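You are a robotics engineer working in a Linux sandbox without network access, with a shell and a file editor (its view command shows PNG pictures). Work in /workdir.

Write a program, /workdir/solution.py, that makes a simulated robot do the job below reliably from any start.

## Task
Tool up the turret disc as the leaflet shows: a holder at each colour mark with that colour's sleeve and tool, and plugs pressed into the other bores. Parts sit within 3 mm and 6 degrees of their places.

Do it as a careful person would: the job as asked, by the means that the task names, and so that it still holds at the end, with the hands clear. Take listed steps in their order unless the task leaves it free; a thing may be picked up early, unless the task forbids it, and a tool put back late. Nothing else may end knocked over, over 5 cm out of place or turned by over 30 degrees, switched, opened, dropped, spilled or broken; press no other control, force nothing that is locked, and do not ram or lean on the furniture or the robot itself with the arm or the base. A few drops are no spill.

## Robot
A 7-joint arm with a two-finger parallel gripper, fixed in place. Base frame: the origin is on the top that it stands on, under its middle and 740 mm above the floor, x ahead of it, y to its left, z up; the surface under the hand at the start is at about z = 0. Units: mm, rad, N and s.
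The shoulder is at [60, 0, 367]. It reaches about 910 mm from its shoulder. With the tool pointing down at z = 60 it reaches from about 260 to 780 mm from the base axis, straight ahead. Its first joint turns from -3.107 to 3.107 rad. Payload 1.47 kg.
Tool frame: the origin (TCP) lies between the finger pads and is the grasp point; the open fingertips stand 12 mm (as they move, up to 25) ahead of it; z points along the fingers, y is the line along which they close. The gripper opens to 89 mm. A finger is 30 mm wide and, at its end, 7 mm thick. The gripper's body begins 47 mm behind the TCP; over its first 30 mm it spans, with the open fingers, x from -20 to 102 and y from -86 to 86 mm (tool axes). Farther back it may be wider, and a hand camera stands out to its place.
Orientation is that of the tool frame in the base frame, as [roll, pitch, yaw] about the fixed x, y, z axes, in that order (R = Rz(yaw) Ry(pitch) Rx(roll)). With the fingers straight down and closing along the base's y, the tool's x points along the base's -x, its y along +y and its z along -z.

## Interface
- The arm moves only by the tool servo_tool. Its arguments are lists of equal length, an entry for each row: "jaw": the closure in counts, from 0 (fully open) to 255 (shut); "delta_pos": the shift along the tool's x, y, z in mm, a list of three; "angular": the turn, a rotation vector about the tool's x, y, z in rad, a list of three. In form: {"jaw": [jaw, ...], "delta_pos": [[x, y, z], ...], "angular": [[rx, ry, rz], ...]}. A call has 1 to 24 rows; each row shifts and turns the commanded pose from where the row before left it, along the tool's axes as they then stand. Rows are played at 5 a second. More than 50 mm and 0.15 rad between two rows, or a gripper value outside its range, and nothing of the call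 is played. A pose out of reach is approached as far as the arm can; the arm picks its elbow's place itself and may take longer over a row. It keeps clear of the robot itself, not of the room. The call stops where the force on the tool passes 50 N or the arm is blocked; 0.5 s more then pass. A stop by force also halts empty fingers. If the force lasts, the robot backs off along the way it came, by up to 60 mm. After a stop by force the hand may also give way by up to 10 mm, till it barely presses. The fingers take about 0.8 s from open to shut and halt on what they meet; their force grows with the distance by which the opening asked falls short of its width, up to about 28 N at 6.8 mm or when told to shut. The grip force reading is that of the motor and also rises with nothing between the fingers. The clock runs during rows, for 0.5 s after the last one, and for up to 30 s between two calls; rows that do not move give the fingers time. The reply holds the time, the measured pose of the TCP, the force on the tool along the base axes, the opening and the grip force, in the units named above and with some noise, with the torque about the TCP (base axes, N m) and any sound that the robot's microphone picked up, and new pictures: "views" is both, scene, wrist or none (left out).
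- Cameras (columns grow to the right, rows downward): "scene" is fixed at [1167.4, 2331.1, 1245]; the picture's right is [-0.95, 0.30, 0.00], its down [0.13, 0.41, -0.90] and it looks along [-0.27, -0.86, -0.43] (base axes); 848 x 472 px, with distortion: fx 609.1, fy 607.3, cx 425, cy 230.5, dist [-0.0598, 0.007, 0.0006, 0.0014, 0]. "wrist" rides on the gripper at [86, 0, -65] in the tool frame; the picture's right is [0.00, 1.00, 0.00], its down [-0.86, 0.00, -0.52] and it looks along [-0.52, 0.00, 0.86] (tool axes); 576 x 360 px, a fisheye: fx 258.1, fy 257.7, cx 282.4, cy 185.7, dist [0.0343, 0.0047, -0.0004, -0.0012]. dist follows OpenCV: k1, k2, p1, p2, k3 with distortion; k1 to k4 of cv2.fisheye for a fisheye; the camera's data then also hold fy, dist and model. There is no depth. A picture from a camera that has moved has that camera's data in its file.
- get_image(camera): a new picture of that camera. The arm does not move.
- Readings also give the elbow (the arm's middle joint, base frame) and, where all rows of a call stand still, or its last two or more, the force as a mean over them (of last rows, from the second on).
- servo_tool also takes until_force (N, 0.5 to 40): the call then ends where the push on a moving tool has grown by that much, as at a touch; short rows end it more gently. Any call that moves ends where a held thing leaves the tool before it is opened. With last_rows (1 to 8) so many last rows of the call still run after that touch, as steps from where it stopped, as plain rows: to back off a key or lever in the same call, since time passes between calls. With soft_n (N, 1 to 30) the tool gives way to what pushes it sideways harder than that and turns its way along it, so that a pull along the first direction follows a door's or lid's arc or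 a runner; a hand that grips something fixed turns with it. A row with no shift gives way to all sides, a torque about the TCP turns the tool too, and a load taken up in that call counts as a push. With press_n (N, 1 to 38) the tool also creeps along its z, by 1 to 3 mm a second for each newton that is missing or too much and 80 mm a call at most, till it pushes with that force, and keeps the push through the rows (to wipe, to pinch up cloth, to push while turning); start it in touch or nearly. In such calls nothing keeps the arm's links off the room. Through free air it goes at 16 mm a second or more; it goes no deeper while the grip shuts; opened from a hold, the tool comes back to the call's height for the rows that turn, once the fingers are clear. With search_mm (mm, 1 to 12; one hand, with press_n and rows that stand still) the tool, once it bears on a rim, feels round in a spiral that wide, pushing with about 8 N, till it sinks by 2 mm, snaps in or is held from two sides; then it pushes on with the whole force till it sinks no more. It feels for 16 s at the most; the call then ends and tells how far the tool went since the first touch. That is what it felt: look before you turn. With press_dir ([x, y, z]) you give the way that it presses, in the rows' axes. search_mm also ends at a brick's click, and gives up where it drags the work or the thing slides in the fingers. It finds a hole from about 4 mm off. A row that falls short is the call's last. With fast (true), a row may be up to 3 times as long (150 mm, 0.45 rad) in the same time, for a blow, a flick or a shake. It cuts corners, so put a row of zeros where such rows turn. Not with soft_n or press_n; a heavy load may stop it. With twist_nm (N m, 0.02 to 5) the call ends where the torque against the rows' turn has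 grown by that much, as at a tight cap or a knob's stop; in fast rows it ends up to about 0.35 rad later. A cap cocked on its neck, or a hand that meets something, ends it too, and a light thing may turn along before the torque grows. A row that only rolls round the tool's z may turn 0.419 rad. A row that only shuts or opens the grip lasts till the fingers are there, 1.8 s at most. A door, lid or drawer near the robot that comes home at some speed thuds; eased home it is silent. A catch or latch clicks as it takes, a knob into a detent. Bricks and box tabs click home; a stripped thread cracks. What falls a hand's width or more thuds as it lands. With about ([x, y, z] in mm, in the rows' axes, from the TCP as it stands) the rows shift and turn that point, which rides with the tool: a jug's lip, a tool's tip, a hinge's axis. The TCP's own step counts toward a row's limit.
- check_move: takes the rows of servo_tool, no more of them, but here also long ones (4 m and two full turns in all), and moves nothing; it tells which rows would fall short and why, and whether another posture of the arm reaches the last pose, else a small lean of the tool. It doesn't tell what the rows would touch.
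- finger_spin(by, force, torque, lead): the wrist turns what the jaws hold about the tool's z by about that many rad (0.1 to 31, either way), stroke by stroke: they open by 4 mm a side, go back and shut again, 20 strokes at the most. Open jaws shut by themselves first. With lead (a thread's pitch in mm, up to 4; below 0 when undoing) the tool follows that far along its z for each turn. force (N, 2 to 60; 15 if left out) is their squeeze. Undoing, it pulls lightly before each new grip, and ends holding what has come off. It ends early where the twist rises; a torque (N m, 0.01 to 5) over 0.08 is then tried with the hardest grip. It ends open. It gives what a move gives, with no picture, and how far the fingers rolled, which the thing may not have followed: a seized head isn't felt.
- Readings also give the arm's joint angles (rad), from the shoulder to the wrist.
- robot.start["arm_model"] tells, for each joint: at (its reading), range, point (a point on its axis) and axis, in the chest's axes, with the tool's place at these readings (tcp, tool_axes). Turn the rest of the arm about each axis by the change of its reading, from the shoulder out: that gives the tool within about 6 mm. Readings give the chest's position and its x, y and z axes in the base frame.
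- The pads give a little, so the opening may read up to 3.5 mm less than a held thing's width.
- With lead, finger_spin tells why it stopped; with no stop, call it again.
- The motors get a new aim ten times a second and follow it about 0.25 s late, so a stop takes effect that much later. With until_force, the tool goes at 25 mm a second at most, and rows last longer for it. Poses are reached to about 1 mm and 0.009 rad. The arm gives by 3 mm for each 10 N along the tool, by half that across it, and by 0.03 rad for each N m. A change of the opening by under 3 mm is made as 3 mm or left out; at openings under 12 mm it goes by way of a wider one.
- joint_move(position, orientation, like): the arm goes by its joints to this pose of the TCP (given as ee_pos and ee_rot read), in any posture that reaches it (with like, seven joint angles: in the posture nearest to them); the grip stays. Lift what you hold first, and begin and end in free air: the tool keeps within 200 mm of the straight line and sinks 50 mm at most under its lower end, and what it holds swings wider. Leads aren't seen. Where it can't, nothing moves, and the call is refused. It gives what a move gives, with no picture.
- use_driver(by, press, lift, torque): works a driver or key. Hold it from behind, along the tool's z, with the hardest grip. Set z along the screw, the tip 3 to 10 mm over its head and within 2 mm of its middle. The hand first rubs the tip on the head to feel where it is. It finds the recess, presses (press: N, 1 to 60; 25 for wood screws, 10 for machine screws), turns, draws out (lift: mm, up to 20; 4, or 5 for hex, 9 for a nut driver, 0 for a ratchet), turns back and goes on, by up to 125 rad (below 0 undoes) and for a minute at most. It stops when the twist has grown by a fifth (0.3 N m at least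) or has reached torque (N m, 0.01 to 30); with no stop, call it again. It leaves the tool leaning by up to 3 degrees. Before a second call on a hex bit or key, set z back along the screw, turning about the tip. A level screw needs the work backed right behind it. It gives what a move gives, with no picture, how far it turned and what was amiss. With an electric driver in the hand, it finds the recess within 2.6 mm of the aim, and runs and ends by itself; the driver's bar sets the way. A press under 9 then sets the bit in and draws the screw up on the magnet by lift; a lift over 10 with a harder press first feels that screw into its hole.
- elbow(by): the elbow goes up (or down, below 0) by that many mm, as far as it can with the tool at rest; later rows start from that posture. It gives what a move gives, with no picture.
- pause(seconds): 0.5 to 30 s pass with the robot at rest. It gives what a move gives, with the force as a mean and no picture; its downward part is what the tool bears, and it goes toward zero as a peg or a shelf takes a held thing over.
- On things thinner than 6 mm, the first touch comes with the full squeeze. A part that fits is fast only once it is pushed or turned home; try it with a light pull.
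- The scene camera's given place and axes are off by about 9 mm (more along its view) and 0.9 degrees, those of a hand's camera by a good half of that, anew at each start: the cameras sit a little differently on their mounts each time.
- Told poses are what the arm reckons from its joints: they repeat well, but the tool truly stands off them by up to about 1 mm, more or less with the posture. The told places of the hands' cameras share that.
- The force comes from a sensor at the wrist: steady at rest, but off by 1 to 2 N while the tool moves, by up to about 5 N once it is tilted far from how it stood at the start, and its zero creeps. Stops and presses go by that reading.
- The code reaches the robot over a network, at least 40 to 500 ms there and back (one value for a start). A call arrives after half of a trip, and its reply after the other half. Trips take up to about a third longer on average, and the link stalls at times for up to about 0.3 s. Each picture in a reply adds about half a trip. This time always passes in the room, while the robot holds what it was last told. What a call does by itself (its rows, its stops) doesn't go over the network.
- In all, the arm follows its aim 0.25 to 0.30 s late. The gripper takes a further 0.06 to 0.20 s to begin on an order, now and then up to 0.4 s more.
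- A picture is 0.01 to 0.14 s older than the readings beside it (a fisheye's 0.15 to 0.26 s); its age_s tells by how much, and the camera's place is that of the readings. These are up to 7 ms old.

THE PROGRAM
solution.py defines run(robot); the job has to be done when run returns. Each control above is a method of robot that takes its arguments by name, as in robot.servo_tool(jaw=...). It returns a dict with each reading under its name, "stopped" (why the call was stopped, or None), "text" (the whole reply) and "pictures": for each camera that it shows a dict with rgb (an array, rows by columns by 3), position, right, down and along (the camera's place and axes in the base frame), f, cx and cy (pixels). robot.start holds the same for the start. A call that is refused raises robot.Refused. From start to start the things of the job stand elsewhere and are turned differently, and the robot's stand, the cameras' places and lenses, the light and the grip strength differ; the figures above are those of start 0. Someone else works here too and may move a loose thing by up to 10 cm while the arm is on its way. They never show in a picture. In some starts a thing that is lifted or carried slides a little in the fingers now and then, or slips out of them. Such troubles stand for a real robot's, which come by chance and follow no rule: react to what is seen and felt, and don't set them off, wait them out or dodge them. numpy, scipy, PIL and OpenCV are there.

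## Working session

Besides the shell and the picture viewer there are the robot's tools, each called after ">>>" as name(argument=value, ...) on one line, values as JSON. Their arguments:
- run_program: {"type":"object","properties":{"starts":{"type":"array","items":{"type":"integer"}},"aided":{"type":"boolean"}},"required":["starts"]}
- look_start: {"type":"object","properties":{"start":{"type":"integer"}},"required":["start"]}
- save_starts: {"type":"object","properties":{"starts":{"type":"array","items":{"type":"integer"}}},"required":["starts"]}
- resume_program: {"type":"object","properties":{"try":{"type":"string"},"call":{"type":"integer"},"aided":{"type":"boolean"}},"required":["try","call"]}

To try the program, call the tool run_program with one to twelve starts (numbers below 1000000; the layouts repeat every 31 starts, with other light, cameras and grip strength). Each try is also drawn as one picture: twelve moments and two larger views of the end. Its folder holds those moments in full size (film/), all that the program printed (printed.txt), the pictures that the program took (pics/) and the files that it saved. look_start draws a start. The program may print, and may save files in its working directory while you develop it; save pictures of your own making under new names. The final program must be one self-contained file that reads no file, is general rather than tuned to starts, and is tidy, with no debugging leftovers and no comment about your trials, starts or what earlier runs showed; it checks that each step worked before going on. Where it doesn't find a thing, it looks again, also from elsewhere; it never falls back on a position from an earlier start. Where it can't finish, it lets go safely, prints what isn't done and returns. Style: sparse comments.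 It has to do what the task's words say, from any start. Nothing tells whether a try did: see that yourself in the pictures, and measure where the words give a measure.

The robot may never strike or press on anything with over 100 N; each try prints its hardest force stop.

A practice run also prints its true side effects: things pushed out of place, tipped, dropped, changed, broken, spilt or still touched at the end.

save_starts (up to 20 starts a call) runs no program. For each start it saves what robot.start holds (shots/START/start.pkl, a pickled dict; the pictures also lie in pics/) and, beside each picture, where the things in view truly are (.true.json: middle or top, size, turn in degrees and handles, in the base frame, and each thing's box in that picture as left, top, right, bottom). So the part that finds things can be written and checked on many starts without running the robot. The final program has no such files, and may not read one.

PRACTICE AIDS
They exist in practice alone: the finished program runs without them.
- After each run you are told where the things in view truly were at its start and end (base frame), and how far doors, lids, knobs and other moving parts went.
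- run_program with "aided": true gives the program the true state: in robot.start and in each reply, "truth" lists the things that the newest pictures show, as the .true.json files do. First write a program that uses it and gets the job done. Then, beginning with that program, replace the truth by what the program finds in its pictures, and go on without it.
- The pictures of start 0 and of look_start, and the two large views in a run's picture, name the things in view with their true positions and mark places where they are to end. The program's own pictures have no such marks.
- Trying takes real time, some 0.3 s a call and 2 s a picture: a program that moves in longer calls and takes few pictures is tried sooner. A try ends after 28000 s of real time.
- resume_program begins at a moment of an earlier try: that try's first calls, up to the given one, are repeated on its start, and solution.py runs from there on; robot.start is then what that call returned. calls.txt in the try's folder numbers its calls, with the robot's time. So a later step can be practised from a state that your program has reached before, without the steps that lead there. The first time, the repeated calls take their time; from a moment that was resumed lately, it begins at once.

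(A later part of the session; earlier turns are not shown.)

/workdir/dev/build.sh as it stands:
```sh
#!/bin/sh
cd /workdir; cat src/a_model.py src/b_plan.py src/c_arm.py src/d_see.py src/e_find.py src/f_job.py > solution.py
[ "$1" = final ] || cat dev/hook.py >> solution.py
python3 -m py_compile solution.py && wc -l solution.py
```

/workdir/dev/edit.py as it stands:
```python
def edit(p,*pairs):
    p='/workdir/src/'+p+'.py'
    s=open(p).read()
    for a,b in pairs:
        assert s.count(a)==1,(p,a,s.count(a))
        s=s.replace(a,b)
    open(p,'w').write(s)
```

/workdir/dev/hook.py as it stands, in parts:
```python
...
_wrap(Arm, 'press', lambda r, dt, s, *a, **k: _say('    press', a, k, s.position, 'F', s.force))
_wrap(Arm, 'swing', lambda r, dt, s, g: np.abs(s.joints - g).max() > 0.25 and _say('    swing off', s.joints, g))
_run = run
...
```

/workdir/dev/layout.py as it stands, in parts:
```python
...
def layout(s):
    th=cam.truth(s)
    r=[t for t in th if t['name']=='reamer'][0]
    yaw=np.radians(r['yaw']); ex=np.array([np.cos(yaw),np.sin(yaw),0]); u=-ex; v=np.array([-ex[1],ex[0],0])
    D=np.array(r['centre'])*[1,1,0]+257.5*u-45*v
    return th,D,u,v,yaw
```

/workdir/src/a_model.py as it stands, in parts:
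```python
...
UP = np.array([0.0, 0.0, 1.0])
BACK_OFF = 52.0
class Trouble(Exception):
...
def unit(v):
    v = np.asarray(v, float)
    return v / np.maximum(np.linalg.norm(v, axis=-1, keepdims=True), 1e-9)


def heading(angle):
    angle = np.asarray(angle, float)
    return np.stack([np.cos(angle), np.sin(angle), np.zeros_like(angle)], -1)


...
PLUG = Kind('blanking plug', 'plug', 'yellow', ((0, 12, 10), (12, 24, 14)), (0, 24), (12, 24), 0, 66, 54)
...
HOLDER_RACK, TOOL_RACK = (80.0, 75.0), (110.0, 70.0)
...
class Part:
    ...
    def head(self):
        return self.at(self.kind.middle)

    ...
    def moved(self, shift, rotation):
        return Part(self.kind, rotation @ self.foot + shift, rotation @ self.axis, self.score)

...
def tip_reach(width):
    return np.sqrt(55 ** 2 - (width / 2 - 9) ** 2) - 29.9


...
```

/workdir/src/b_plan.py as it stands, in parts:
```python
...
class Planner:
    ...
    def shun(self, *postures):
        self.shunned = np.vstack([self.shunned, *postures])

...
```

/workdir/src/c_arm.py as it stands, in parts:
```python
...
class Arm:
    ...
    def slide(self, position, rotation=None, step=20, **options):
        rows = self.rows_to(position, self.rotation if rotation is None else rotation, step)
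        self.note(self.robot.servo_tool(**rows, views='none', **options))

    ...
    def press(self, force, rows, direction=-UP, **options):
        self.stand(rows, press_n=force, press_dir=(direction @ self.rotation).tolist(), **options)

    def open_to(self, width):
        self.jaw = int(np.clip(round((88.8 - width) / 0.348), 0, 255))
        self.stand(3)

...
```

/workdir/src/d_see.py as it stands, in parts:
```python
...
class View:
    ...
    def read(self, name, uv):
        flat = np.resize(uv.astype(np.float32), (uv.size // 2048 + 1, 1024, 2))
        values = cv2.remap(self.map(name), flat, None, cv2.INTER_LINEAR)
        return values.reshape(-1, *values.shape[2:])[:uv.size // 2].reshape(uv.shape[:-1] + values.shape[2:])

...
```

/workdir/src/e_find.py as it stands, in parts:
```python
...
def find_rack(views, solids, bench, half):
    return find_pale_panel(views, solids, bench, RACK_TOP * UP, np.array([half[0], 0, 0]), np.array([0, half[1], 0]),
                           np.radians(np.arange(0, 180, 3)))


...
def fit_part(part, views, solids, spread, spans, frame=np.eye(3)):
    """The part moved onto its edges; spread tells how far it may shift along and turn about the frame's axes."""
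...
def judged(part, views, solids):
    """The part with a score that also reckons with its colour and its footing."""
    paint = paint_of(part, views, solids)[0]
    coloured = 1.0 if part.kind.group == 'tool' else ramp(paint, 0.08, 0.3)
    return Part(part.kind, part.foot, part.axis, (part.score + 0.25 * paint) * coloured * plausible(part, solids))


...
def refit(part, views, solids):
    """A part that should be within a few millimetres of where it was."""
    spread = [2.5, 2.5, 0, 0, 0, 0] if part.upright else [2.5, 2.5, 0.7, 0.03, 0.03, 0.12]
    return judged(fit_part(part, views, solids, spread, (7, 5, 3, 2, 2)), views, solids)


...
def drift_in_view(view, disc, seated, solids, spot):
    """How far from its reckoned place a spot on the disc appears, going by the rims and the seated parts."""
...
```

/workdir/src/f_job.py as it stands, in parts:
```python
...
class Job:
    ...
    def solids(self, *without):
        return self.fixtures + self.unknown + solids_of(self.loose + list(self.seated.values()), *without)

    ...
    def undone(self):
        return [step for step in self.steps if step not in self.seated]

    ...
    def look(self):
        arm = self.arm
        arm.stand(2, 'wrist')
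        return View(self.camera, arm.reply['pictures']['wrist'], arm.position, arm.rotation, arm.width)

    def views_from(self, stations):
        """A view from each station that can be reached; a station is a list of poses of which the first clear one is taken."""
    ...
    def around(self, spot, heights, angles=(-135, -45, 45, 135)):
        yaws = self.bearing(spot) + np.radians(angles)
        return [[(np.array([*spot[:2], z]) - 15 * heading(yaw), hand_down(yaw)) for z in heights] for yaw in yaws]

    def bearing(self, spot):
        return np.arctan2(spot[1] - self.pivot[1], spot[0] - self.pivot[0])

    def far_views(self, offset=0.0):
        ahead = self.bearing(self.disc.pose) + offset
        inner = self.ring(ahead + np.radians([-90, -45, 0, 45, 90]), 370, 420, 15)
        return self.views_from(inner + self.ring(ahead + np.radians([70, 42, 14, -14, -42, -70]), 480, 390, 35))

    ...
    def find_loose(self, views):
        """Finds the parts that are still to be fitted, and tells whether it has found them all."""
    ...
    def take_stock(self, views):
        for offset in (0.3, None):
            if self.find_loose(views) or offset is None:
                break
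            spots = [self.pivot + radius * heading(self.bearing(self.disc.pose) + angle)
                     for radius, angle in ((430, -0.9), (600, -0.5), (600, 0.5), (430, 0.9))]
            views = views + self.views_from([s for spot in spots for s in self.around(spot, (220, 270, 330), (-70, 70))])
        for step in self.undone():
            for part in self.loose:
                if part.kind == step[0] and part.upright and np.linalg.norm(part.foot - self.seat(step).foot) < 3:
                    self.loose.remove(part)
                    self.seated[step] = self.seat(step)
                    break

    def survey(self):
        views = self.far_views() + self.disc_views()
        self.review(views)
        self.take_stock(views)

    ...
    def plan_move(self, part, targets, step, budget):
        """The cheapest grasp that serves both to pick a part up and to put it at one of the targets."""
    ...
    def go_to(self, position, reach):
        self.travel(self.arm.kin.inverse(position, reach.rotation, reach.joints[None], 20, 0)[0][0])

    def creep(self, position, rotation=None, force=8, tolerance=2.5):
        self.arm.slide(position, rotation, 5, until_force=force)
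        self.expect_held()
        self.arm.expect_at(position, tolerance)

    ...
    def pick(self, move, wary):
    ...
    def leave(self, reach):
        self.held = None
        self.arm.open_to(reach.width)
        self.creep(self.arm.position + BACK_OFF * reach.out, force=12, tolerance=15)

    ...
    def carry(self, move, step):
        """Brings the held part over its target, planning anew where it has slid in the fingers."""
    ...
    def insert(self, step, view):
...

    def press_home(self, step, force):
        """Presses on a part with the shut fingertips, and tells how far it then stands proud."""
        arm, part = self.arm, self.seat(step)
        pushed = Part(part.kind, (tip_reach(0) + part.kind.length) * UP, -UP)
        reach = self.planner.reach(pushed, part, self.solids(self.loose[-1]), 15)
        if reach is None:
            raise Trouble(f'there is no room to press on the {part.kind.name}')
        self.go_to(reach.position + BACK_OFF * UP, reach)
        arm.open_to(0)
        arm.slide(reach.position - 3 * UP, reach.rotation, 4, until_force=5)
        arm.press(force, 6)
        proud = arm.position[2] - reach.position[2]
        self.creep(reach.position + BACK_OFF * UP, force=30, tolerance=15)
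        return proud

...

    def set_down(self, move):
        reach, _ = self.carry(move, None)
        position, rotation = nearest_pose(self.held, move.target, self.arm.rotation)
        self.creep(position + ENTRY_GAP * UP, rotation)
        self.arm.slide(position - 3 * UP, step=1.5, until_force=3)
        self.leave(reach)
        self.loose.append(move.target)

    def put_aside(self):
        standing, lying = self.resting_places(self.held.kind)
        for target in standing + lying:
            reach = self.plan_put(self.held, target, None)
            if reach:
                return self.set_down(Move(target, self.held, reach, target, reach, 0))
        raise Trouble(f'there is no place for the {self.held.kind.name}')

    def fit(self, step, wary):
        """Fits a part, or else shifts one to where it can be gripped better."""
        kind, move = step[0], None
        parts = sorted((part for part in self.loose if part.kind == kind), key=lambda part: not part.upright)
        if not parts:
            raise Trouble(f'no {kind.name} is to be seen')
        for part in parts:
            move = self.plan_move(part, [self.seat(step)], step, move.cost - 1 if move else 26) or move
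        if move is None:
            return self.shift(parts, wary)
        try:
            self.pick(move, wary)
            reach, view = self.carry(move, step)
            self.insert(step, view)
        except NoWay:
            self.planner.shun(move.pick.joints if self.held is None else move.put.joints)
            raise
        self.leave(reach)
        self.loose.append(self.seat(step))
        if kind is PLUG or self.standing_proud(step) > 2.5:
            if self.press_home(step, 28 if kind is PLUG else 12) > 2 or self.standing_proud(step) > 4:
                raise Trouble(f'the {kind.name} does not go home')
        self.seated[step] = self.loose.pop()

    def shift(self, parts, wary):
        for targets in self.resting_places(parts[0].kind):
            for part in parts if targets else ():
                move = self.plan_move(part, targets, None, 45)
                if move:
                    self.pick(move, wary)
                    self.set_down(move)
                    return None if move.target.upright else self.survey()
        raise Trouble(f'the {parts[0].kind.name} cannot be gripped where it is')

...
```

```bash
cd /workdir && python3 - <<'EOF'
s=open('src/f_job.py').read()
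a=s.index("    def press_home(self"); b=s.index("    def set_down(self")
s=s[:a]+'''    def press_home(self, part):
        """Presses on a part with the shut fingertips, and tells how far it then stands proud."""
        arm = self.arm
        pushed = Part(part.kind, (tip_reach(0) + part.kind.length) * UP, -UP)
        reach = self.planner.reach(pushed, part, self.solids(part), 15)
        if reach is None:
            raise Trouble(f'there is no room to press on the {part.kind.name}')
        self.go_to(reach.position + BACK_OFF * UP, reach)
        arm.open_to(0)
        arm.slide(reach.position - 3 * UP, reach.rotation, 4, until_force=5)
        arm.press(28 if part.kind is PLUG else 12, 6)
        proud = arm.position[2] - reach.position[2]
        self.creep(reach.position + BACK_OFF * UP, force=30, tolerance=15)
        return proud

    def standing_proud(self, part):
        """How far a part stands above its seat, going by a picture."""
        view, screens = self.look(), self.screens(part)
        seat = part.moved(drift_in_view(view, self.disc, self.seated, self.screens(), part.head), np.eye(3))
        fits = [fit_part(seat.moved(rise * UP, np.eye(3)), [view], screens, [0.4, 0.4, 3, 0.01, 0.01, 0], (5, 3, 2))
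                for rise in (0, 6, 12, 20)]
        fits = [judged(fit, [view], screens) for fit in fits]
        best = max(fits, key=lambda fit: fit.score + 0.08 * (fit is fits[0]))
        if best.score < 0.3:
            raise Trouble(f'the {part.kind.name} is not in its place')
        return best.foot[2] - seat.foot[2]

    def secure(self, step):
        """Makes sure that a part which has been let go in its bore is home."""
        part = self.seat(step)
        self.loose.append(part)
        if part.kind is PLUG or self.standing_proud(part) > 2.5:
            if self.press_home(part) > 2 or self.standing_proud(part) > 4:
                raise Trouble(f'the {part.kind.name} does not go home')
        self.seated[step] = self.loose.pop()

'''+s[b:]
a=s.index("    def fit(self"); b=s.index("    def shift(self")
s=s[:a]+'''    def fit(self, step, wary):
        """Fits a part, or else shifts one to where it can be gripped better."""
        kind, seat, move = step[0], self.seat(step), None
        parts = sorted((part for part in self.loose if part.kind == kind), key=lambda part: not part.upright)
        if not parts:
            raise Trouble(f'no {kind.name} is to be seen')
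        for part in parts:
            if part.upright and np.linalg.norm(part.foot - seat.foot) < (10 if kind is PLUG else 3):
                self.loose.remove(part)
                return self.secure(step)
        for part in parts:
            move = self.plan_move(part, [seat], step, move.cost - 1 if move else 26) or move
        if move is None:
            return self.shift(parts, wary)
        try:
            self.pick(move, wary)
            reach, view = self.carry(move, step)
            self.insert(step, view)
        except NoWay:
            self.planner.shun(move.pick.joints if self.held is None else move.put.joints)
            raise
        self.leave(reach)
        self.secure(step)

'''+s[b:]
old=s[s.index("        for step in self.undone():\n            for part in self.loose:"):s.index("    def survey(self)")]
s=s.replace(old,'''        for step in self.undone():
            for part in self.loose:
                if part.kind == step[0] != PLUG and part.upright and np.linalg.norm(part.foot - self.seat(step).foot) < 3:
                    self.loose.remove(part)
                    self.seated[step] = self.seat(step)
                    break

''')
s=s.replace("< (10 if kind is PLUG else 3):","< (10 if kind is PLUG else 1):")
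open('src/f_job.py','w').write(s)
EOF
sed -n '/def work/,/def stand_clear/p' src/f_job.py
```

```text
    def work(self):
        self.explore()
        tries = dict.fromkeys(self.steps, 0)
        while self.undone():
            step = self.undone()[0]
            tries[step] += 1
            if tries[step] > TRIES_PER_STEP:
                raise Trouble(f'the {step[0].name} could not be fitted')
            try:
                self.fit(step, wary=tries[step] < 3)
                if not self.undone():
                    self.review(self.disc_views())
            except Trouble as why:
                print(f'Trying again: {why}.')
                if self.held is not None:
                    self.put_aside()
                if not isinstance(why, NoWay) or tries[step] > 2:
                    self.survey()

    def stand_clear(self):
```

```bash
cd /workdir/dev && cat layout.py | head -30; python3 - <<'EOF'
from layout import *
for s in range(31):
    th=layout(s)[0]
    for t in th:
        if t.get('tilt') and t['name']!='leaflet': print(s,t['name'],t['centre'],t['tilt'],t['foot_top_z'],t['yaw'])
EOF
```

```text
import sys; sys.path.insert(0,'/workdir/dev')
import cam, numpy as np
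def load_src(*names):
    import types
    m=types.ModuleType('sol'); sys.modules['sol']=m
    exec(compile(''.join(open(f'/workdir/src/{n}.py').read() for n in names),'sol','exec'),m.__dict__); return m
def layout(s):
    th=cam.truth(s)
    r=[t for t in th if t['name']=='reamer'][0]
    yaw=np.radians(r['yaw']); ex=np.array([np.cos(yaw),np.sin(yaw),0]); u=-ex; v=np.array([-ex[1],ex[0],0])
    D=np.array(r['centre'])*[1,1,0]+257.5*u-45*v
    return th,D,u,v,yaw
0 red sleeve [360.0, -71.0, 12.0] 84 [-8.0, 32.0] 2.0
3 red sleeve [201.0, -192.0, 12.0] 84 [-8.0, 32.0] 73.0
15 red sleeve [104.0, -299.0, 12.0] 84 [-8.0, 32.0] 134.0
16 red sleeve [117.0, -316.0, 12.0] 84 [-8.0, 32.0] -166.0
21 red sleeve [318.0, 115.0, 12.0] 84 [-8.0, 32.0] 141.0
23 red sleeve [6.0, -304.0, 16.0] 67 [-8.0, 41.0] 39.0
```

```bash
cd /workdir/dev && python3 - <<'EOF'
from edit import edit
edit('e_find',
('''def judged(part, views, solids):''','''def laid_flat(part):
    """A part that lies on the bare bench in the pose in which it rests there, or None."""
    kind = part.kind
    rise, height = (0.105, kind.sections[0][2] - 0.5) if kind.group == 'sleeve' else (0, kind.radius)
    if abs(part.axis[2] - rise) > 0.12 or abs(part.head[2] - height - rise * kind.middle) > 3:
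        return None
    axis = unit(unit(part.axis * [1, 1, 0]) + rise * UP)
    return Part(kind, (part.head - kind.middle * axis) * [1, 1, 0] + height * UP, axis)


def judged(part, views, solids):'''),
('''    spread = [2.5, 2.5, 0, 0, 0, 0] if part.upright else [2.5, 2.5, 0.7, 0.03, 0.03, 0.12]
    return judged(fit_part(part, views, solids, spread, (7, 5, 3, 2, 2)), views, solids)
''','''    flat = laid_flat(part)
    spread = [0, 0, 0, 0] if part.upright else [0, 0, 0, 0.12] if flat else [0.7, 0.03, 0.03, 0.12]
    return judged(fit_part(flat or part, views, solids, [2.5, 2.5, *spread], (7, 5, 3, 2, 2)), views, solids)
'''),
('''    return parts[0]


def part_at''','''    return refit(parts[0], views, solids) if laid_flat(parts[0]) else parts[0]


def part_at'''))
edit('f_job',
('''        for part in parts:
            if part.upright and np.linalg.norm(part.foot - seat.foot) < (10 if kind is PLUG else 1):
''','''        for part in parts:
            if kind is PLUG and part.upright and np.linalg.norm(part.foot - seat.foot) < 10:
'''),
('''            except Trouble as why:
                print(f'Trying again: {why}.')
                if self.held is not None:
                    self.put_aside()
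                if not isinstance(why, NoWay) or tries[step] > 2:
                    self.survey()
''','''            except Trouble as why:
                print(f'Trying again: {why}.')
                self.recover(look=tries[step] > 2 or not isinstance(why, NoWay))
'''),
('''    def work(self):
''','''    def recover(self, look):
        for _ in range(3):
            try:
                if self.held is not None:
                    self.put_aside()
                return self.survey() if look else None
            except Trouble as why:
                print(f'Trying again: {why}.')
                look = True
        raise Trouble('the bench cannot be put in order')

    def work(self):
'''),
('''        for half in (TOOL_RACK, HOLDER_RACK):
            pose, score = find_rack(views, self.screens(), self.bench, half)
            if score < 0.35:
                raise Trouble('a rack is not to be seen')
''','''        for half in (TOOL_RACK, HOLDER_RACK):
            pose, score = find_rack(views, self.screens(), self.bench, half)
            if score < 0.35:
                views += self.side_views()
                pose, score = find_rack(views, self.screens(), self.bench, half)
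            if score < 0.25:
                raise Trouble('a rack is not to be seen')
'''),
('''        for offset in (0.3, None):
            if self.find_loose(views) or offset is None:
                break
            spots = [self.pivot + radius * heading(self.bearing(self.disc.pose) + angle)
                     for radius, angle in ((430, -0.9), (600, -0.5), (600, 0.5), (430, 0.9))]
            views = views + self.views_from([s for spot in spots for s in self.around(spot, (220, 270, 330), (-70, 70))])
''','''        if not self.find_loose(views):
            self.find_loose(views + self.side_views())
'''),
('''    def far_views(self, offset=0.0):
        ahead = self.bearing(self.disc.pose) + offset
''','''    def far_views(self):
        ahead = self.bearing(self.disc.pose)
'''),
('''    def explore(self):
''','''    def side_views(self):
        spots = [self.pivot + radius * heading(self.bearing(self.disc.pose) + angle)
                 for radius, angle in ((430, -0.9), (600, -0.5), (600, 0.5), (430, 0.9))]
        return self.views_from([station for spot in spots for station in self.around(spot, (220, 270, 330), (-70, 70))])

    def explore(self):
'''))
EOF
cd /workdir; sed -i "s/_wrap(Arm, 'swing'/_wrap(Arm, 'expect_at', before=lambda s, p, t: np.linalg.norm(p - s.position) > t and _say('    miss', p - s.position, 'q', np.array2string(s.joints, precision=2), s.reply['text'][:300].replace('\\\\n', ' | ')))\n_wrap(Arm, 'swing'/" dev/hook.py; grep -n "miss" dev/hook.py; dev/build.sh; cd dev; (OMP_NUM_THREADS=1 python3 feas.py 17 20 25 > f1.txt 2>&1 &); OMP_NUM_THREADS=1 python3 feas.py 23 2 3 5 9 11 > f2.txt 2>&1; sleep 20; cat f1.txt f2.txt | cut -c1-220
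```

```text
54:_wrap(Arm, 'expect_at', before=lambda s, p, t: np.linalg.norm(p - s.position) > t and _say('    miss', p - s.position, 'q', np.array2string(s.joints, precision=2), s.reply['text'][:300].replace('\n', ' | ')))
1759 solution.py
17 red sleeve [232. -35.   0.] lean -17 x 0 yaw 45 w 35 cost 1.8 3.3 [-0.19  0.12  0.03  2.99 -0.88  0.32 -0.07] [0. 0. 1.] [0.34 0.19 0.92] 2s 2 0.0s
17 spot drill [ 255. -117.    6.] lean 0 x 0 yaw 15 w 24 cost 2.1 2.1 [-0.54 -0.09 -0.    3.09 -0.    0.14 -0.8 ] [0. 0. 1.] [0. 0. 1.] 1s 1 0.0s
17 green sleeve [ 147. -126.    6.] lean 4 x 6 yaw 160 w 35 cost 4.9 6.0 [-0.89  0.28  0.18  2.77  2.7  -0.18  0.07] [ 0.09 -0.03  1.  ] [0.84 0.   0.54] 2s 2 0.0s
17 reamer [ 216. -156.    6.] lean -4 x 1 yaw -15 w 26 cost 1.8 2.0 [-0.79 -0.12 -0.    3.06 -0.13  0.27 -0.4 ] [ 0.38 -0.1   0.92] [0. 0. 1.] 2s 1 0.0s
17 twist drill [ 177. -195.    6.] lean -4 x 1 yaw -95 w 30 cost 1.9 2.2 [-1.03 -0.12 -0.    3.04  0.15  0.28  0.48] [0.03 0.39 0.92] [0. 0. 1.] 2s 2 0.0s
17 blue sleeve [ 108. -165.    6.] lean 0 x 0 yaw -95 w 35 cost 3.1 3.1 [-1.23  0.23 -0.35  2.84 -2.39 -0.11  2.49] [0. 0. 1.] [0. 0. 1.] 0s 2 0.1s
20 red sleeve [186. -87.   6.] lean 0 x 0 yaw -175 w 35 cost 2.6 2.6 [-0.58  0.22  0.18  2.85  2.68 -0.09 -0.03] [0. 0. 1.] [0. 0. 1.] 0s 2 0.1s
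20 spot drill [ 255. -117.    6.] lean 0 x 0 yaw 15 w 24 cost 2.1 2.1 [-0.54 -0.09  0.    3.09 -0.    0.14 -0.8 ] [0. 0. 1.] [0. 0. 1.] 1s 1 0.0s
20 green sleeve [ 147. -126.    6.] lean 4 x 6 yaw 155 w 35 cost 6.1 7.2 [-0.92  0.28  0.2   2.77  2.71 -0.18  0.14] [ 0.09 -0.04  1.  ] [0.84 0.   0.54] 3s 3 0.1s
20 reamer [ 216. -156.    6.] lean -4 x 1 yaw -15 w 26 cost 1.8 2.0 [-0.79 -0.12 -0.    3.06 -0.13  0.27 -0.39] [ 0.38 -0.1   0.92] [0. 0. 1.] 2s 1 0.0s
20 twist drill [ 177. -195.    6.] lean -4 x 1 yaw -95 w 30 cost 1.9 2.2 [-1.03 -0.12 -0.    3.04  0.15  0.28  0.48] [0.03 0.39 0.92] [0. 0. 1.] 2s 2 0.0s
25 red sleeve [190.  92.   0.] lean 0 x 0 yaw 175 w 42 cost 2.2 2.2 [ 0.54  0.25 -0.13  2.82 -2.67 -0.07  0.03] [0. 0. 1.] [0. 0. 1.] 0s 2 0.0s
25 spot drill [ 255. -117.    6.] lean 0 x 0 yaw 15 w 24 cost 2.1 2.1 [-0.54 -0.09 -0.    3.09  0.    0.14 -0.8 ] [0. 0. 1.] [0. 0. 1.] 1s 2 0.0s
25 green sleeve [ 147. -126.    6.] lean 4 x 6 yaw 160 w 35 cost 4.9 6.0 [-0.89  0.28  0.18  2.77  2.7  -0.18  0.07] [ 0.09 -0.03  1.  ] [0.84 0.   0.54] 3s 2 0.0s
25 reamer [ 216. -156.    6.] lean -4 x 1 yaw -15 w 26 cost 1.8 2.0 [-0.79 -0.12 -0.    3.06 -0.13  0.27 -0.4 ] [ 0.38 -0.1   0.92] [0. 0. 1.] 3s 2 0.0s
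25 blue sleeve [ 108. -165.    6.] lean 0 x 0 yaw -95 w 35 cost 3.1 3.1 [-1.22  0.23 -0.35  2.84 -2.39 -0.12  2.49] [0. 0. 1.] [0. 0. 1.] 0s 2 0.2s
25 twist drill [ 177. -195.    6.] lean -4 x 1 yaw -95 w 30 cost 1.9 2.2 [-1.03 -0.12 -0.    3.04  0.15  0.28  0.48] [0.03 0.39 0.92] [0. 0. 1.] 2s 2 0.0s
23 green sleeve [ -90. -182.    6.] lean 0 x 0 yaw -100 w 35 cost 1.3 1.3 [-2.26  0.13  0.    3.03  0.   -0.02 -0.52] [0. 0. 1.] [0. 0. 1.] 0s 3 0.0s
23 blue sleeve [-129. -144.    6.] lean 0 x -6 yaw -100 w 35 cost 4.4 5.1 [-2.47  0.13  0.    3.01  0.   -0.01 -0.73] [0. 0. 1.] [-0.42 -0.73  0.54] 1s 3 0.8s
2 tool holder [ 800. -181.    6.] lean 12 x 0 yaw -15 w 58 cost 0.5 1.2 [-0.24  1.28 -0.    0.8  -0.01  0.85  0.03] [0. 0. 1.] [0. 0. 1.] 1s 1 0.0s
2 green sleeve [ 215. -143.    6.] lean -4 x 0 yaw -60 w 35 cost 1.8 2.1 [-0.65  0.09  0.    3.05  0.39  0.07  0.02] [0. 0. 1.] [0. 0. 1.] 1s 3 0.2s
2 tool holder [ 775. -396.    0.] lean 30 x 0 yaw -30 w 58 cost 0.1 2.0 [-0.5   1.34 -0.    0.86 -0.02  0.42  0.03] [0. 0. 1.] [0. 0. 1.] 3s 1 0.0s
2 blue sleeve [ 160. -143.    6.] lean 4 x 0 yaw 120 w 35 cost 3.3 3.6 [-0.81  0.32 -0.3   2.7  -2.73 -0.22 -0.46] [ 0.05 -0.09  1.  ] [0. 0. 1.] 0s 3 0.1s
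2 core drill [ 132. -213.    6.] lean -4 x 1 yaw -25 w 34 cost 2.0 2.2 [-1.26 -0.08  0.    3.05 -0.23  0.22 -0.6 ] [-0.35  0.16  0.92] [0. 0. 1.] 2s 1 0.0s
2 blanking plug [858. -89.   0.] lean 23 x -2 yaw -25 w 42 cost 0.4 2.5 [-0.07  1.51 -0.03  0.56 -0.18  0.71  0.48] [0. 0. 1.] [0. 0. 1.] 3s 1 0.0s
3 tool holder [ 791. -237.    0.] lean 12 x 0 yaw -20 w 58 cost 0.1 0.9 [-0.31  1.37 -0.    0.66 -0.01  0.91  0.04] [0. 0. 1.] [0. 0. 1.] 1s 1 0.0s
3 green sleeve [  65. -193.    6.] lean -8 x 0 yaw -90 w 35 cost 1.9 2.6 [-1.54  0.06 -0.    3.06  0.03  0.16  0.  ] [0. 0. 1.] [0. 0. 1.] 1s 3 0.1s
3 blue sleeve [  10. -193.    6.] lean -8 x 0 yaw -100 w 35 cost 1.7 2.4 [-1.84  0.07  0.    3.04 -0.08  0.17 -0.01] [0. 0. 1.] [0. 0. 1.] 1s 3 0.1s
5 green sleeve [ 115. -193.    6.] lean -8 x 0 yaw -75 w 35 cost 1.7 2.4 [-1.29  0.08 -0.    3.04  0.02  0.17  0.  ] [0. 0. 1.] [0. 0. 1.] 1s 2 0.0s
5 tool holder [ 744. -404.    0.] lean 30 x 0 yaw -75 w 51 cost 1.6 3.4 [-0.35  1.42 -0.26  0.67 -0.24  0.76  1.11] [0. 0. 1.] [0. 0. 1.] 2s 3 0.0s
5 blue sleeve [  60. -193.    6.] lean -4 x 0 yaw 90 w 35 cost 2.6 2.9 [-1.45  0.23  0.08  2.78  2.67 -0.07  0.67] [0. 0. 1.] [0. 0. 1.] 1s 2 0.0s
5 blanking plug [ 816. -100.    0.] lean 12 x -1 yaw -10 w 42 cost 0.1 1.3 [-0.13  1.38 -0.    0.72 -0.01  0.83  0.05] [0. 0. 1.] [0. 0. 1.] 1s 2 0.0s
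9 red sleeve [ 235. -165.    0.] lean -12 x 0 yaw 15 w 35 cost 2.0 3.1 [-0.77  0.19  0.01  2.86 -0.75  0.27 -0.29] [0. 0. 1.] [0.73 0.42 0.54] 2s 2 0.0s
9 green sleeve [ 115. -193.    6.] lean -8 x 0 yaw -75 w 35 cost 1.7 2.4 [-1.29  0.08 -0.    3.03  0.01  0.17  0.  ] [0. 0. 1.] [0. 0. 1.] 1s 2 0.0s
9 blue sleeve [  60. -193.    6.] lean -8 x 0 yaw -90 w 35 cost 1.9 2.6 [-1.57  0.06  0.    3.06 -0.    0.16  0.  ] [0. 0. 1.] [0. 0. 1.] 1s 2 0.0s
11 red sleeve [289. -24.   0.] lean -12 x 0 yaw 45 w 35 cost 2.5 3.5 [-0.12  0.18  0.    2.89 -0.68  0.26 -0.23] [0. 0. 1.] [0.   0.84 0.54] 3s 2 0.1s
11 green sleeve [ 218. -126.    6.] lean 0 x 0 yaw 5 w 35 cost 2.3 2.3 [-0.72  0.14 -0.3   3.03 -1.19 -0.04  0.09] [0. 0. 1.] [0. 0. 1.] 0s 2 0.0s
11 blue sleeve [ 179. -165.    6.] lean 0 x 0 yaw -45 w 35 cost 2.4 2.4 [-0.98  0.14 -0.3   3.03 -1.16 -0.04  0.66] [0. 0. 1.] [0. 0. 1.] 0s 2 0.1s
```

```bash
cd /workdir && cat > dev/mon.sh <<'EOF'
#!/bin/sh
while true; do echo "$(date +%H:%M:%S) $(free -m | awk '/Mem/{print $3}') $(ps -eo rss,pcpu,args | grep -v grep | grep -i python | awk '{printf "%d/%s ", $1/1024, $2}')"; sleep 60; done
EOF
chmod +x dev/mon.sh; nohup dev/mon.sh > dev/mon.txt 2>&1 &
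```

```text
(no output)
```

>>> run_program(starts=[48,82,54,33,3,15,5,52], aided=true)

```text
start 48: the program ran to its end; ended at 1205 s after 578 calls; force stops 0; side effects: none; picture: runs/014_start48/film.png
truly, at the start (base frame, mm): tool holder middle [587.0, 262.0, 42.0], turned -135.0 degrees; red sleeve middle [232.0, -35.0, 19.0], turned 164.0 degrees; spot drill middle [255.0, -117.0, 51.0], turned -135.0 degrees; tool holder middle [531.0, 205.0, 42.0], turned -135.0 degrees; green sleeve middle [147.0, -126.0, 25.0], turned -135.0 degrees; reamer middle [216.0, -156.0, 66.0], turned -135.0 degrees; tool holder middle [706.0, 115.0, 36.0], turned 37.0 degrees; twist drill middle [177.0, -195.0, 69.0], turned -135.0 degrees; tool holder middle [573.0, 83.0, 36.0], turned -123.0 degrees; core drill middle [138.0, -234.0, 61.0], turned -135.0 degrees; blanking plug middle [591.0, 354.0, 12.0], turned 151.0 degrees; blanking plug middle [407.0, 370.0, 12.0], turned -118.0 degrees; blanking plug middle [345.0, 301.0, 12.0], turned -114.0 degrees; blanking plug middle [293.0, 221.0, 12.0], turned 168.0 degrees
truly, at the end (base frame, mm): tool holder middle [418.0, 110.0, 66.0], turned 155.0 degrees; red sleeve middle [232.0, -35.0, 19.0], turned 164.0 degrees; spot drill middle [255.0, -117.0, 51.0], turned -135.0 degrees; tool holder middle [314.0, 110.0, 66.0], turned -120.0 degrees; green sleeve middle [147.0, -126.0, 25.0], turned -135.0 degrees; reamer middle [216.0, -156.0, 66.0], turned -135.0 degrees; tool holder middle [314.0, 6.0, 66.0], turned -14.0 degrees; blue sleeve middle [313.0, 110.0, 93.0], turned 1.0 degrees; twist drill middle [177.0, -195.0, 69.0], turned -135.0 degrees; tool holder middle [419.0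, 6.0, 66.0], turned -103.0 degrees; core drill middle [138.0, -234.0, 61.0], turned -135.0 degrees; blanking plug middle [440.0, 58.0, 66.0], turned 95.0 degrees; blanking plug middle [292.0, 58.0, 66.0], turned -148.0 degrees; blanking plug middle [366.0, 132.0, 66.0], turned -134.0 degrees; blanking plug middle [366.0, -16.0, 66.0], turned 101.0 degrees; leaflet middle [560.0, -187.0, 133.0], turned -127.0 degrees
Trying again: the green sleeve is not where it was.
Trying again: the green sleeve is not where it was.
Trying again: the green sleeve is not where it was.
Trying again: the green sleeve is not where it was.
Trying again: the green sleeve is not where it was.
Trying again: the green sleeve is not where it was.
Stopped: the green sleeve could not be fitted.
Not done: green sleeve in bore 3, red sleeve in bore 1, core drill in bore 7, twist drill in bore 5, reamer in bore 3, spot drill in bore 1

start 82: the program ran to its end; ended at 940 s after 398 calls; force stops 0; side effects: none; picture: runs/014_start82/film.png
truly, at the start (base frame, mm): tool holder middle [539.0, 301.0, 36.0], turned 148.0 degrees; red sleeve middle [186.0, -87.0, 25.0], turned -135.0 degrees; spot drill middle [255.0, -117.0, 51.0], turned -135.0 degrees; tool holder middle [451.0, 197.0, 36.0], turned 34.0 degrees; green sleeve middle [147.0, -126.0, 25.0], turned -135.0 degrees; reamer middle [216.0, -156.0, 66.0], turned -135.0 degrees; tool holder middle [675.0, 171.0, 36.0], turned 173.0 degrees; twist drill middle [177.0, -195.0, 69.0], turned -135.0 degrees; tool holder middle [584.0, 152.0, 42.0], turned -135.0 degrees; core drill middle [138.0, -234.0, 61.0], turned -135.0 degrees; blanking plug middle [575.0, 413.0, 12.0], turned -97.0 degrees; blanking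 plug middle [353.0, 408.0, 12.0], turned 165.0 degrees; blanking plug middle [399.0, 343.0, 12.0], turned -11.0 degrees; blanking plug middle [320.0, 209.0, 12.0], turned -100.0 degrees
truly, at the end (base frame, mm): tool holder middle [539.0, 301.0, 36.0], turned 148.0 degrees; red sleeve middle [186.0, -87.0, 25.0], turned -135.0 degrees; spot drill middle [255.0, -117.0, 51.0], turned -135.0 degrees; tool holder middle [451.0, 197.0, 36.0], turned 34.0 degrees; green sleeve middle [147.0, -126.0, 25.0], turned -135.0 degrees; reamer middle [216.0, -156.0, 66.0], turned -135.0 degrees; tool holder middle [675.0, 171.0, 36.0], turned 173.0 degrees; twist drill middle [177.0, -195.0, 69.0], turned -135.0 degrees; tool holder middle [584.0, 152.0, 42.0], turned -135.0 degrees; core drill middle [138.0, -234.0, 61.0], turned -135.0 degrees; blanking plug middle [292.0, 58.0, 66.0], turned -130.0 degrees; blanking plug middle [366.0, 132.0, 66.0], turned 135.0 degrees; blanking plug middle [366.0, -16.0, 66.0], turned -61.0 degrees; blanking plug middle [320.0, 209.0, 12.0], turned -100.0 degrees; leaflet middle [547.0, -173.0, 133.0], turned -154.0 degrees
Trying again: the blanking plug is not in the fingers.
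Trying again: the blanking plug cannot be gripped where it is.
Trying again: the blanking plug cannot be gripped where it is.
Trying again: the blanking plug cannot be gripped where it is.
Trying again: the blanking plug cannot be gripped where it is.
Trying again: the blanking plug cannot be gripped where it is.
Trying again: the blanking plug cannot be gripped where it is.
Stopped: the blanking plug could not be fitted.
Not done: blanking plug in bore 8, tool holder in bore 1, tool holder in bore 3, tool holder in bore 5, tool holder in bore 7, blue sleeve in bore 5, green sleeve in bore 3, red sleeve in bore 1, core drill in bore 7, twist drill in bore 5, reamer in bore 3, spot drill in bore 1

start 54: the program ran to its end; ended at 1071 s after 548 calls; force stops 0; side effects: none; picture: runs/014_start54/film.png
truly, at the start (base frame, mm): tool holder middle [297.0, -623.0, 42.0], turned 135.0 degrees; red sleeve middle [6.0, -304.0, 16.0], turned 39.0 degrees; spot drill middle [-82.0, -290.0, 51.0], turned 135.0 degrees; tool holder middle [240.0, -566.0, 42.0], turned 135.0 degrees; green sleeve middle [-90.0, -182.0, 25.0], turned 135.0 degrees; reamer middle [-121.0, -251.0, 66.0], turned 135.0 degrees; tool holder middle [244.0, -676.0, 42.0], turned 135.0 degrees; blue sleeve middle [-129.0, -144.0, 25.0], turned 135.0 degrees; twist drill middle [-159.0, -213.0, 69.0], turned 135.0 degrees; tool holder middle [165.0, -525.0, 36.0], turned 157.0 degrees; core drill middle [-198.0, -174.0, 61.0], turned 135.0 degrees; blanking plug middle [456.0, -468.0, 12.0], turned 38.0 degrees; blanking plug middle [377.0, -558.0, 12.0], turned 114.0 degrees; blanking plug middle [236.0, -487.0, 12.0], turned -93.0 degrees; blanking plug middle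 [245.0, -274.0, 12.0], turned -102.0 degrees; leaflet middle [-150.0, -560.0, 133.0], turned 151.0 degrees
truly, at the end (base frame, mm): tool holder middle [146.0, -454.0, 66.0], turned 70.0 degrees; red sleeve middle [6.0, -304.0, 16.0], turned 39.0 degrees; spot drill middle [-82.0, -290.0, 51.0], turned 135.0 degrees; tool holder middle [146.0, -349.0, 66.0], turned 159.0 degrees; green sleeve middle [-90.0, -182.0, 25.0], turned 135.0 degrees; reamer middle [-121.0, -251.0, 66.0], turned 135.0 degrees; tool holder middle [41.0, -350.0, 66.0], turned 99.0 degrees; blue sleeve middle [-129.0, -144.0, 25.0], turned 135.0 degrees; twist drill middle [-159.0, -213.0, 69.0], turned 135.0 degrees; tool holder middle [41.0, -454.0, 66.0], turned 175.0 degrees; core drill middle [-198.0, -174.0, 61.0], turned 135.0 degrees; blanking plug middle [93.0, -476.0, 66.0], turned 3.0 degrees; blanking plug middle [93.0, -328.0, 66.0], turned 108.0 degrees; blanking plug middle [167.0, -402.0, 66.0], turned -109.0 degrees; blanking plug middle [19.0, -402.0, 66.0], turned -142.0 degrees
Trying again: the blanking plug is not where it was.
Trying again: the blue sleeve is not where it was.
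Trying again: the blue sleeve is not where it was.
Trying again: the blue sleeve is not where it was.
Trying again: the blue sleeve is not where it was.
Trying again: the blue sleeve is not where it was.
Trying again: the blue sleeve is not where it was.
Stopped: the blue sleeve could not be fitted.
Not done: blue sleeve in bore 5, green sleeve in bore 3, red sleeve in bore 1, core drill in bore 7, twist drill in bore 5, reamer in bore 3, spot drill in bore 1

start 33: the program ran to its end; ended at 1191 s after 583 calls; force stops 0; side effects: none; picture: runs/014_start33/film.png
truly, at the start (base frame, mm): tool holder middle [800.0, -181.0, 42.0], turned 180.0 degrees; red sleeve middle [382.0, -162.0, 27.0], turned -96.0 degrees; spot drill middle [297.0, -213.0, 51.0], turned 180.0 degrees; tool holder middle [720.0, -181.0, 42.0], turned 180.0 degrees; green sleeve middle [215.0, -143.0, 25.0], turned 180.0 degrees; reamer middle [242.0, -213.0, 66.0], turned 180.0 degrees; tool holder middle [775.0, -396.0, 36.0], turned -70.0 degrees; blue sleeve middle [160.0, -143.0, 25.0], turned 180.0 degrees; twist drill middle [187.0, -213.0, 69.0], turned 180.0 degrees; tool holder middle [670.0, -273.0, 36.0], turned -179.0 degrees; core drill middle [132.0, -213.0, 61.0], turned 180.0 degrees; blanking plug middle [858.0, -89.0, 12.0], turned 1.0 degrees; blanking plug middle [689.0, -119.0, 12.0], turned -80.0 degrees; blanking plug middle [638.0, 0.0, 12.0], turned 163.0 degrees; blanking plug middle [579.0, -8.0, 12.0], turned -158.0 degrees; leaflet middle [413.0, -434.0, 133.0], turned 176.0 degrees
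truly, at the end (base frame, mm): tool holder middle [574.0, -168.0, 66.0], turned 175.0 degrees; red sleeve middle [382.0, -162.0, 27.0], turned -96.0 degrees; spot drill middle [297.0, -213.0, 51.0], turned 180.0 degrees; tool holder middle [500.0, -94.0, 66.0], turned -165.0 degrees; green sleeve middle [215.0, -143.0, 25.0], turned 180.0 degrees; reamer middle [242.0, -213.0, 66.0], turned 180.0 degrees; tool holder middle [426.0, -168.0, 66.0], turned -57.0 degrees; blue sleeve middle [160.0, -143.0, 25.0], turned 180.0 degrees; twist drill middle [187.0, -213.0, 69.0], turned 180.0 degrees; tool holder middle [500.0, -242.0, 66.0], turned -150.0 degrees; core drill middle [132.0, -213.0, 61.0], turned 180.0 degrees; blanking plug middle [552.0, -116.0, 66.0], turned 11.0 degrees; blanking plug middle [552.0, -220.0, 66.0], turned -14.0 degrees; blanking plug middle [448.0, -220.0, 66.0], turned 133.0 degrees; blanking plug middle [448.0, -116.0, 66.0], turned -178.0 degrees; leaflet middle [413.0, -434.0, 133.0], turned 176.0 degrees
Trying again: the blue sleeve is not where it was.
Trying again: the blue sleeve is not where it was.
Trying again: the blue sleeve is not where it was.
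Trying again: the blue sleeve is not where it was.
Trying again: the blue sleeve is not where it was.
Trying again: the blue sleeve is not where it was.
Stopped: the blue sleeve could not be fitted.
Not done: blue sleeve in bore 5, green sleeve in bore 3, red sleeve in bore 1, core drill in bore 7, twist drill in bore 5, reamer in bore 3, spot drill in bore 1

start 3: the program ran to its end; ended at 839 s after 498 calls; force stops 0; side effects: none; picture: runs/014_start3/film.png
truly, at the start (base frame, mm): tool holder middle [791.0, -237.0, 36.0], turned 1.0 degrees; red sleeve middle [201.0, -192.0, 12.0], turned 73.0 degrees; spot drill middle [147.0, -263.0, 51.0], turned 180.0 degrees; tool holder middle [570.0, -231.0, 42.0], turned 180.0 degrees; green sleeve middle [65.0, -193.0, 25.0], turned 180.0 degrees; reamer middle [92.0, -263.0, 66.0], turned 180.0 degrees; tool holder middle [740.0, -339.0, 36.0], turned -142.0 degrees; blue sleeve middle [10.0, -193.0, 25.0], turned 180.0 degrees; twist drill middle [37.0, -263.0, 69.0], turned 180.0 degrees; tool holder middle [570.0, -306.0, 42.0], turned 180.0 degrees; core drill middle [-18.0, -263.0, 61.0], turned 180.0 degrees; blanking plug middle [773.0, -33.0, 12.0], turned 143.0 degrees; blanking plug middle [657.0, -75.0, 12.0], turned 171.0 degrees; blanking plug middle [455.0, -75.0, 12.0], turned -20.0 degrees; blanking plug middle [406.0, -82.0, 12.0], turned -81.0 degrees
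truly, at the end (base frame, mm): tool holder middle [424.0, -218.0, 66.0], turned -9.0 degrees; red sleeve middle [350.0, -292.0, 93.0], turned -21.0 degrees; spot drill middle [350.0, -292.0, 117.0], turned -155.0 degrees; tool holder middle [350.0, -144.0, 66.0], turned -160.0 degrees; green sleeve middle [276.0, -218.0, 93.0], turned -169.0 degrees; reamer middle [276.0, -218.0, 132.0], turned -145.0 degrees; tool holder middle [350.0, -292.0, 66.0], turned -162.0 degrees; blue sleeve middle [350.0, -144.0, 93.0], turned -155.0 degrees; twist drill middle [350.0, -144.0, 135.0], turned -110.0 degrees; tool holder middle [276.0, -218.0, 66.0], turned 142.0 degrees; core drill middle [423.0, -218.0, 127.0], turned -70.0 degrees; blanking plug middle [298.0, -166.0, 66.0], turned 113.0 degrees; blanking plug middle [298.0, -270.0, 66.0], turned 125.0 degrees; blanking plug middle [402.0, -166.0, 66.0], turned -45.0 degrees; blanking plug middle [402.0, -270.0, 66.0], turned 178.0 degrees; leaflet middle [409.0, -499.0, 133.0], turned -176.0 degrees
Trying again: the arm fell short.
The disc is tooled up.

start 15: the program ran to its end; ended at 641 s after 251 calls; force stops 0; side effects: none; picture: runs/014_start15/film.png
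truly, at the start (base frame, mm): tool holder middle [550.0, -281.0, 42.0], turned 180.0 degrees; red sleeve middle [104.0, -299.0, 12.0], turned 134.0 degrees; spot drill middle [47.0, -313.0, 51.0], turned 180.0 degrees; tool holder middle [470.0, -281.0, 42.0], turned 180.0 degrees; green sleeve middle [-35.0, -243.0, 25.0], turned 180.0 degrees; reamer middle [-8.0, -313.0, 66.0], turned 180.0 degrees; tool holder middle [603.0, -373.0, 36.0], turned 34.0 degrees; blue sleeve middle [-90.0, -243.0, 25.0], turned 180.0 degrees; twist drill middle [-63.0, -313.0, 69.0], turned 180.0 degrees; tool holder middle [470.0, -356.0, 42.0], turned 180.0 degrees; core drill middle [-118.0, -313.0, 61.0], turned 180.0 degrees; blanking plug middle [732.0, -325.0, 12.0], turned 112.0 degrees; blanking plug middle [600.0, -125.0, 12.0], turned 24.0 degrees; blanking plug middle [425.0, -52.0, 12.0], turned -180.0 degrees; blanking plug middle [280.0, -45.0, 12.0], turned 172.0 degrees
truly, at the end (base frame, mm): tool holder middle [550.0, -281.0, 42.0], turned 180.0 degrees; red sleeve middle [104.0, -299.0, 12.0], turned 134.0 degrees; spot drill middle [47.0, -313.0, 51.0], turned 180.0 degrees; tool holder middle [470.0, -281.0, 42.0], turned 180.0 degrees; green sleeve middle [-35.0, -243.0, 25.0], turned 180.0 degrees; reamer middle [-8.0, -313.0, 66.0], turned 180.0 degrees; tool holder middle [603.0, -373.0, 36.0], turned 34.0 degrees; blue sleeve middle [-90.0, -243.0, 25.0], turned 180.0 degrees; twist drill middle [-63.0, -313.0, 69.0], turned 180.0 degrees; tool holder middle [470.0, -356.0, 42.0], turned 180.0 degrees; core drill middle [-118.0, -313.0, 61.0], turned 180.0 degrees; blanking plug middle [-300.0, -270.0, 12.0], turned -8.0 degrees; blanking plug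 middle [198.0, -216.0, 66.0], turned -17.0 degrees; blanking plug middle [198.0, -320.0, 66.0], turned 125.0 degrees; blanking plug middle [511.0, 0.0, 12.0], turned -177.0 degrees; leaflet middle [357.0, -565.0, 133.0], turned 169.0 degrees
Trying again: the hand met something on its way.
Stopped: the blanking plug could not be fitted.
Not done: blanking plug in bore 4, blanking plug in bore 6, blanking plug in bore 8, tool holder in bore 1, tool holder in bore 3, tool holder in bore 5, tool holder in bore 7, blue sleeve in bore 5, green sleeve in bore 3, red sleeve in bore 1, core drill in bore 7, twist drill in bore 5, reamer in bore 3, spot drill in bore 1

start 5: the program ran to its end; ended at 1074 s after 601 calls; force stops 0; side effects: none; picture: runs/014_start5/film.png
truly, at the start (base frame, mm): tool holder middle [700.0, -231.0, 42.0], turned 180.0 degrees; red sleeve middle [235.0, -227.0, 23.0], turned 150.0 degrees; spot drill middle [197.0, -263.0, 51.0], turned 180.0 degrees; tool holder middle [643.0, -181.0, 36.0], turned -3.0 degrees; green sleeve middle [115.0, -193.0, 25.0], turned 180.0 degrees; reamer middle [142.0, -263.0, 66.0], turned 180.0 degrees; tool holder middle [744.0, -404.0, 36.0], turned 145.0 degrees; blue sleeve middle [60.0, -193.0, 25.0], turned 180.0 degrees; twist drill middle [87.0, -263.0, 69.0], turned 180.0 degrees; tool holder middle [620.0, -306.0, 42.0], turned 180.0 degrees; core drill middle [32.0, -263.0, 61.0], turned 180.0 degrees; blanking plug middle [816.0, -100.0, 12.0], turned -36.0 degrees; blanking plug middle [677.0, -16.0, 12.0], turned -179.0 degrees; blanking plug middle [537.0, -102.0, 12.0], turned -157.0 degrees; blanking plug middle [483.0, -17.0, 12.0], turned 129.0 degrees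; leaflet middle [470.0, -471.0, 133.0], turned -174.0 degrees
truly, at the end (base frame, mm): tool holder middle [326.0, -218.0, 66.0], turned 119.0 degrees; red sleeve middle [400.0, -292.0, 93.0], turned 129.0 degrees; spot drill middle [400.0, -292.0, 117.0], turned -160.0 degrees; tool holder middle [400.0, -144.0, 66.0], turned 14.0 degrees; green sleeve middle [326.0, -218.0, 93.0], turned -90.0 degrees; reamer middle [326.0, -218.0, 132.0], turned -145.0 degrees; tool holder middle [474.0, -218.0, 66.0], turned -139.0 degrees; blue sleeve middle [401.0, -144.0, 93.0], turned -76.0 degrees; twist drill middle [400.0, -144.0, 135.0], turned -115.0 degrees; tool holder middle [400.0, -292.0, 66.0], turned -155.0 degrees; core drill middle [474.0, -218.0, 127.0], turned -56.0 degrees; blanking plug middle [452.0, -270.0, 66.0], turned -61.0 degrees; blanking plug middle [348.0, -166.0, 66.0], turned 150.0 degrees; blanking plug middle [348.0, -270.0, 66.0], turned 168.0 degrees; blanking plug middle [452.0, -166.0, 66.0], turned 104.0 degrees; leaflet middle [470.0, -471.0, 133.0], turned -174.0 degrees
Trying again: the tool holder is not in its place.
The disc is tooled up.

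start 52: the program ran to its end; ended at 698 s after 283 calls; force stops 0; side effects: none; picture: runs/014_start52/film.png
truly, at the start (base frame, mm): tool holder middle [280.0, 550.0, 42.0], turned -90.0 degrees; red sleeve middle [318.0, 115.0, 12.0], turned 141.0 degrees; spot drill middle [313.0, 48.0, 51.0], turned -90.0 degrees; tool holder middle [280.0, 470.0, 42.0], turned -90.0 degrees; green sleeve middle [243.0, -35.0, 25.0], turned -90.0 degrees; reamer middle [313.0, -7.0, 66.0], turned -90.0 degrees; tool holder middle [492.0, 567.0, 36.0], turned 31.0 degrees; blue sleeve middle [243.0, -90.0, 25.0], turned -90.0 degrees; twist drill middle [313.0, -63.0, 69.0], turned -90.0 degrees; tool holder middle [363.0, 419.0, 36.0], turned -44.0 degrees; core drill middle [313.0, -117.0, 61.0], turned -90.0 degrees; blanking plug middle [30.0, 498.0, 12.0], turned -173.0 degrees; blanking plug middle [155.0, 550.0, 12.0], turned 176.0 degrees; blanking plug middle [38.0, 420.0, 12.0], turned 141.0 degrees; blanking plug middle [118.0, 273.0, 12.0], turned 133.0 degrees
truly, at the end (base frame, mm): tool holder middle [280.0, 550.0, 42.0], turned -90.0 degrees; red sleeve middle [318.0, 115.0, 12.0], turned 141.0 degrees; spot drill middle [313.0, 48.0, 51.0], turned -90.0 degrees; tool holder middle [280.0, 470.0, 42.0], turned -90.0 degrees; green sleeve middle [243.0, -35.0, 25.0], turned -90.0 degrees; reamer middle [313.0, -7.0, 66.0], turned -90.0 degrees; tool holder middle [492.0, 567.0, 36.0], turned 31.0 degrees; blue sleeve middle [243.0, -90.0, 25.0], turned -90.0 degrees; twist drill middle [313.0, -63.0, 69.0], turned -90.0 degrees; tool holder middle [363.0, 419.0, 36.0], turned -44.0 degrees; core drill middle [313.0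, -117.0, 61.0], turned -90.0 degrees; blanking plug middle [30.0, 498.0, 12.0], turned -173.0 degrees; blanking plug middle [320.0, 198.0, 66.0], turned 157.0 degrees; blanking plug middle [38.0, 420.0, 12.0], turned 141.0 degrees; blanking plug middle [216.0, 198.0, 66.0], turned 53.0 degrees; leaflet middle [573.0, 293.0, 133.0], turned -101.0 degrees
Trying again: the blanking plug is not where it was.
Trying again: the blanking plug cannot be gripped where it is.
Trying again: the blanking plug cannot be gripped where it is.
Trying again: the blanking plug cannot be gripped where it is.
Trying again: the blanking plug cannot be gripped where it is.
Trying again: the blanking plug cannot be gripped where it is.
Trying again: the blanking plug cannot be gripped where it is.
Stopped: the blanking plug could not be fitted.
Not done: blanking plug in bore 6, blanking plug in bore 8, tool holder in bore 1, tool holder in bore 3, tool holder in bore 5, tool holder in bore 7, blue sleeve in bore 5, green sleeve in bore 3, red sleeve in bore 1, core drill in bore 7, twist drill in bore 5, reamer in bore 3, spot drill in bore 1
```

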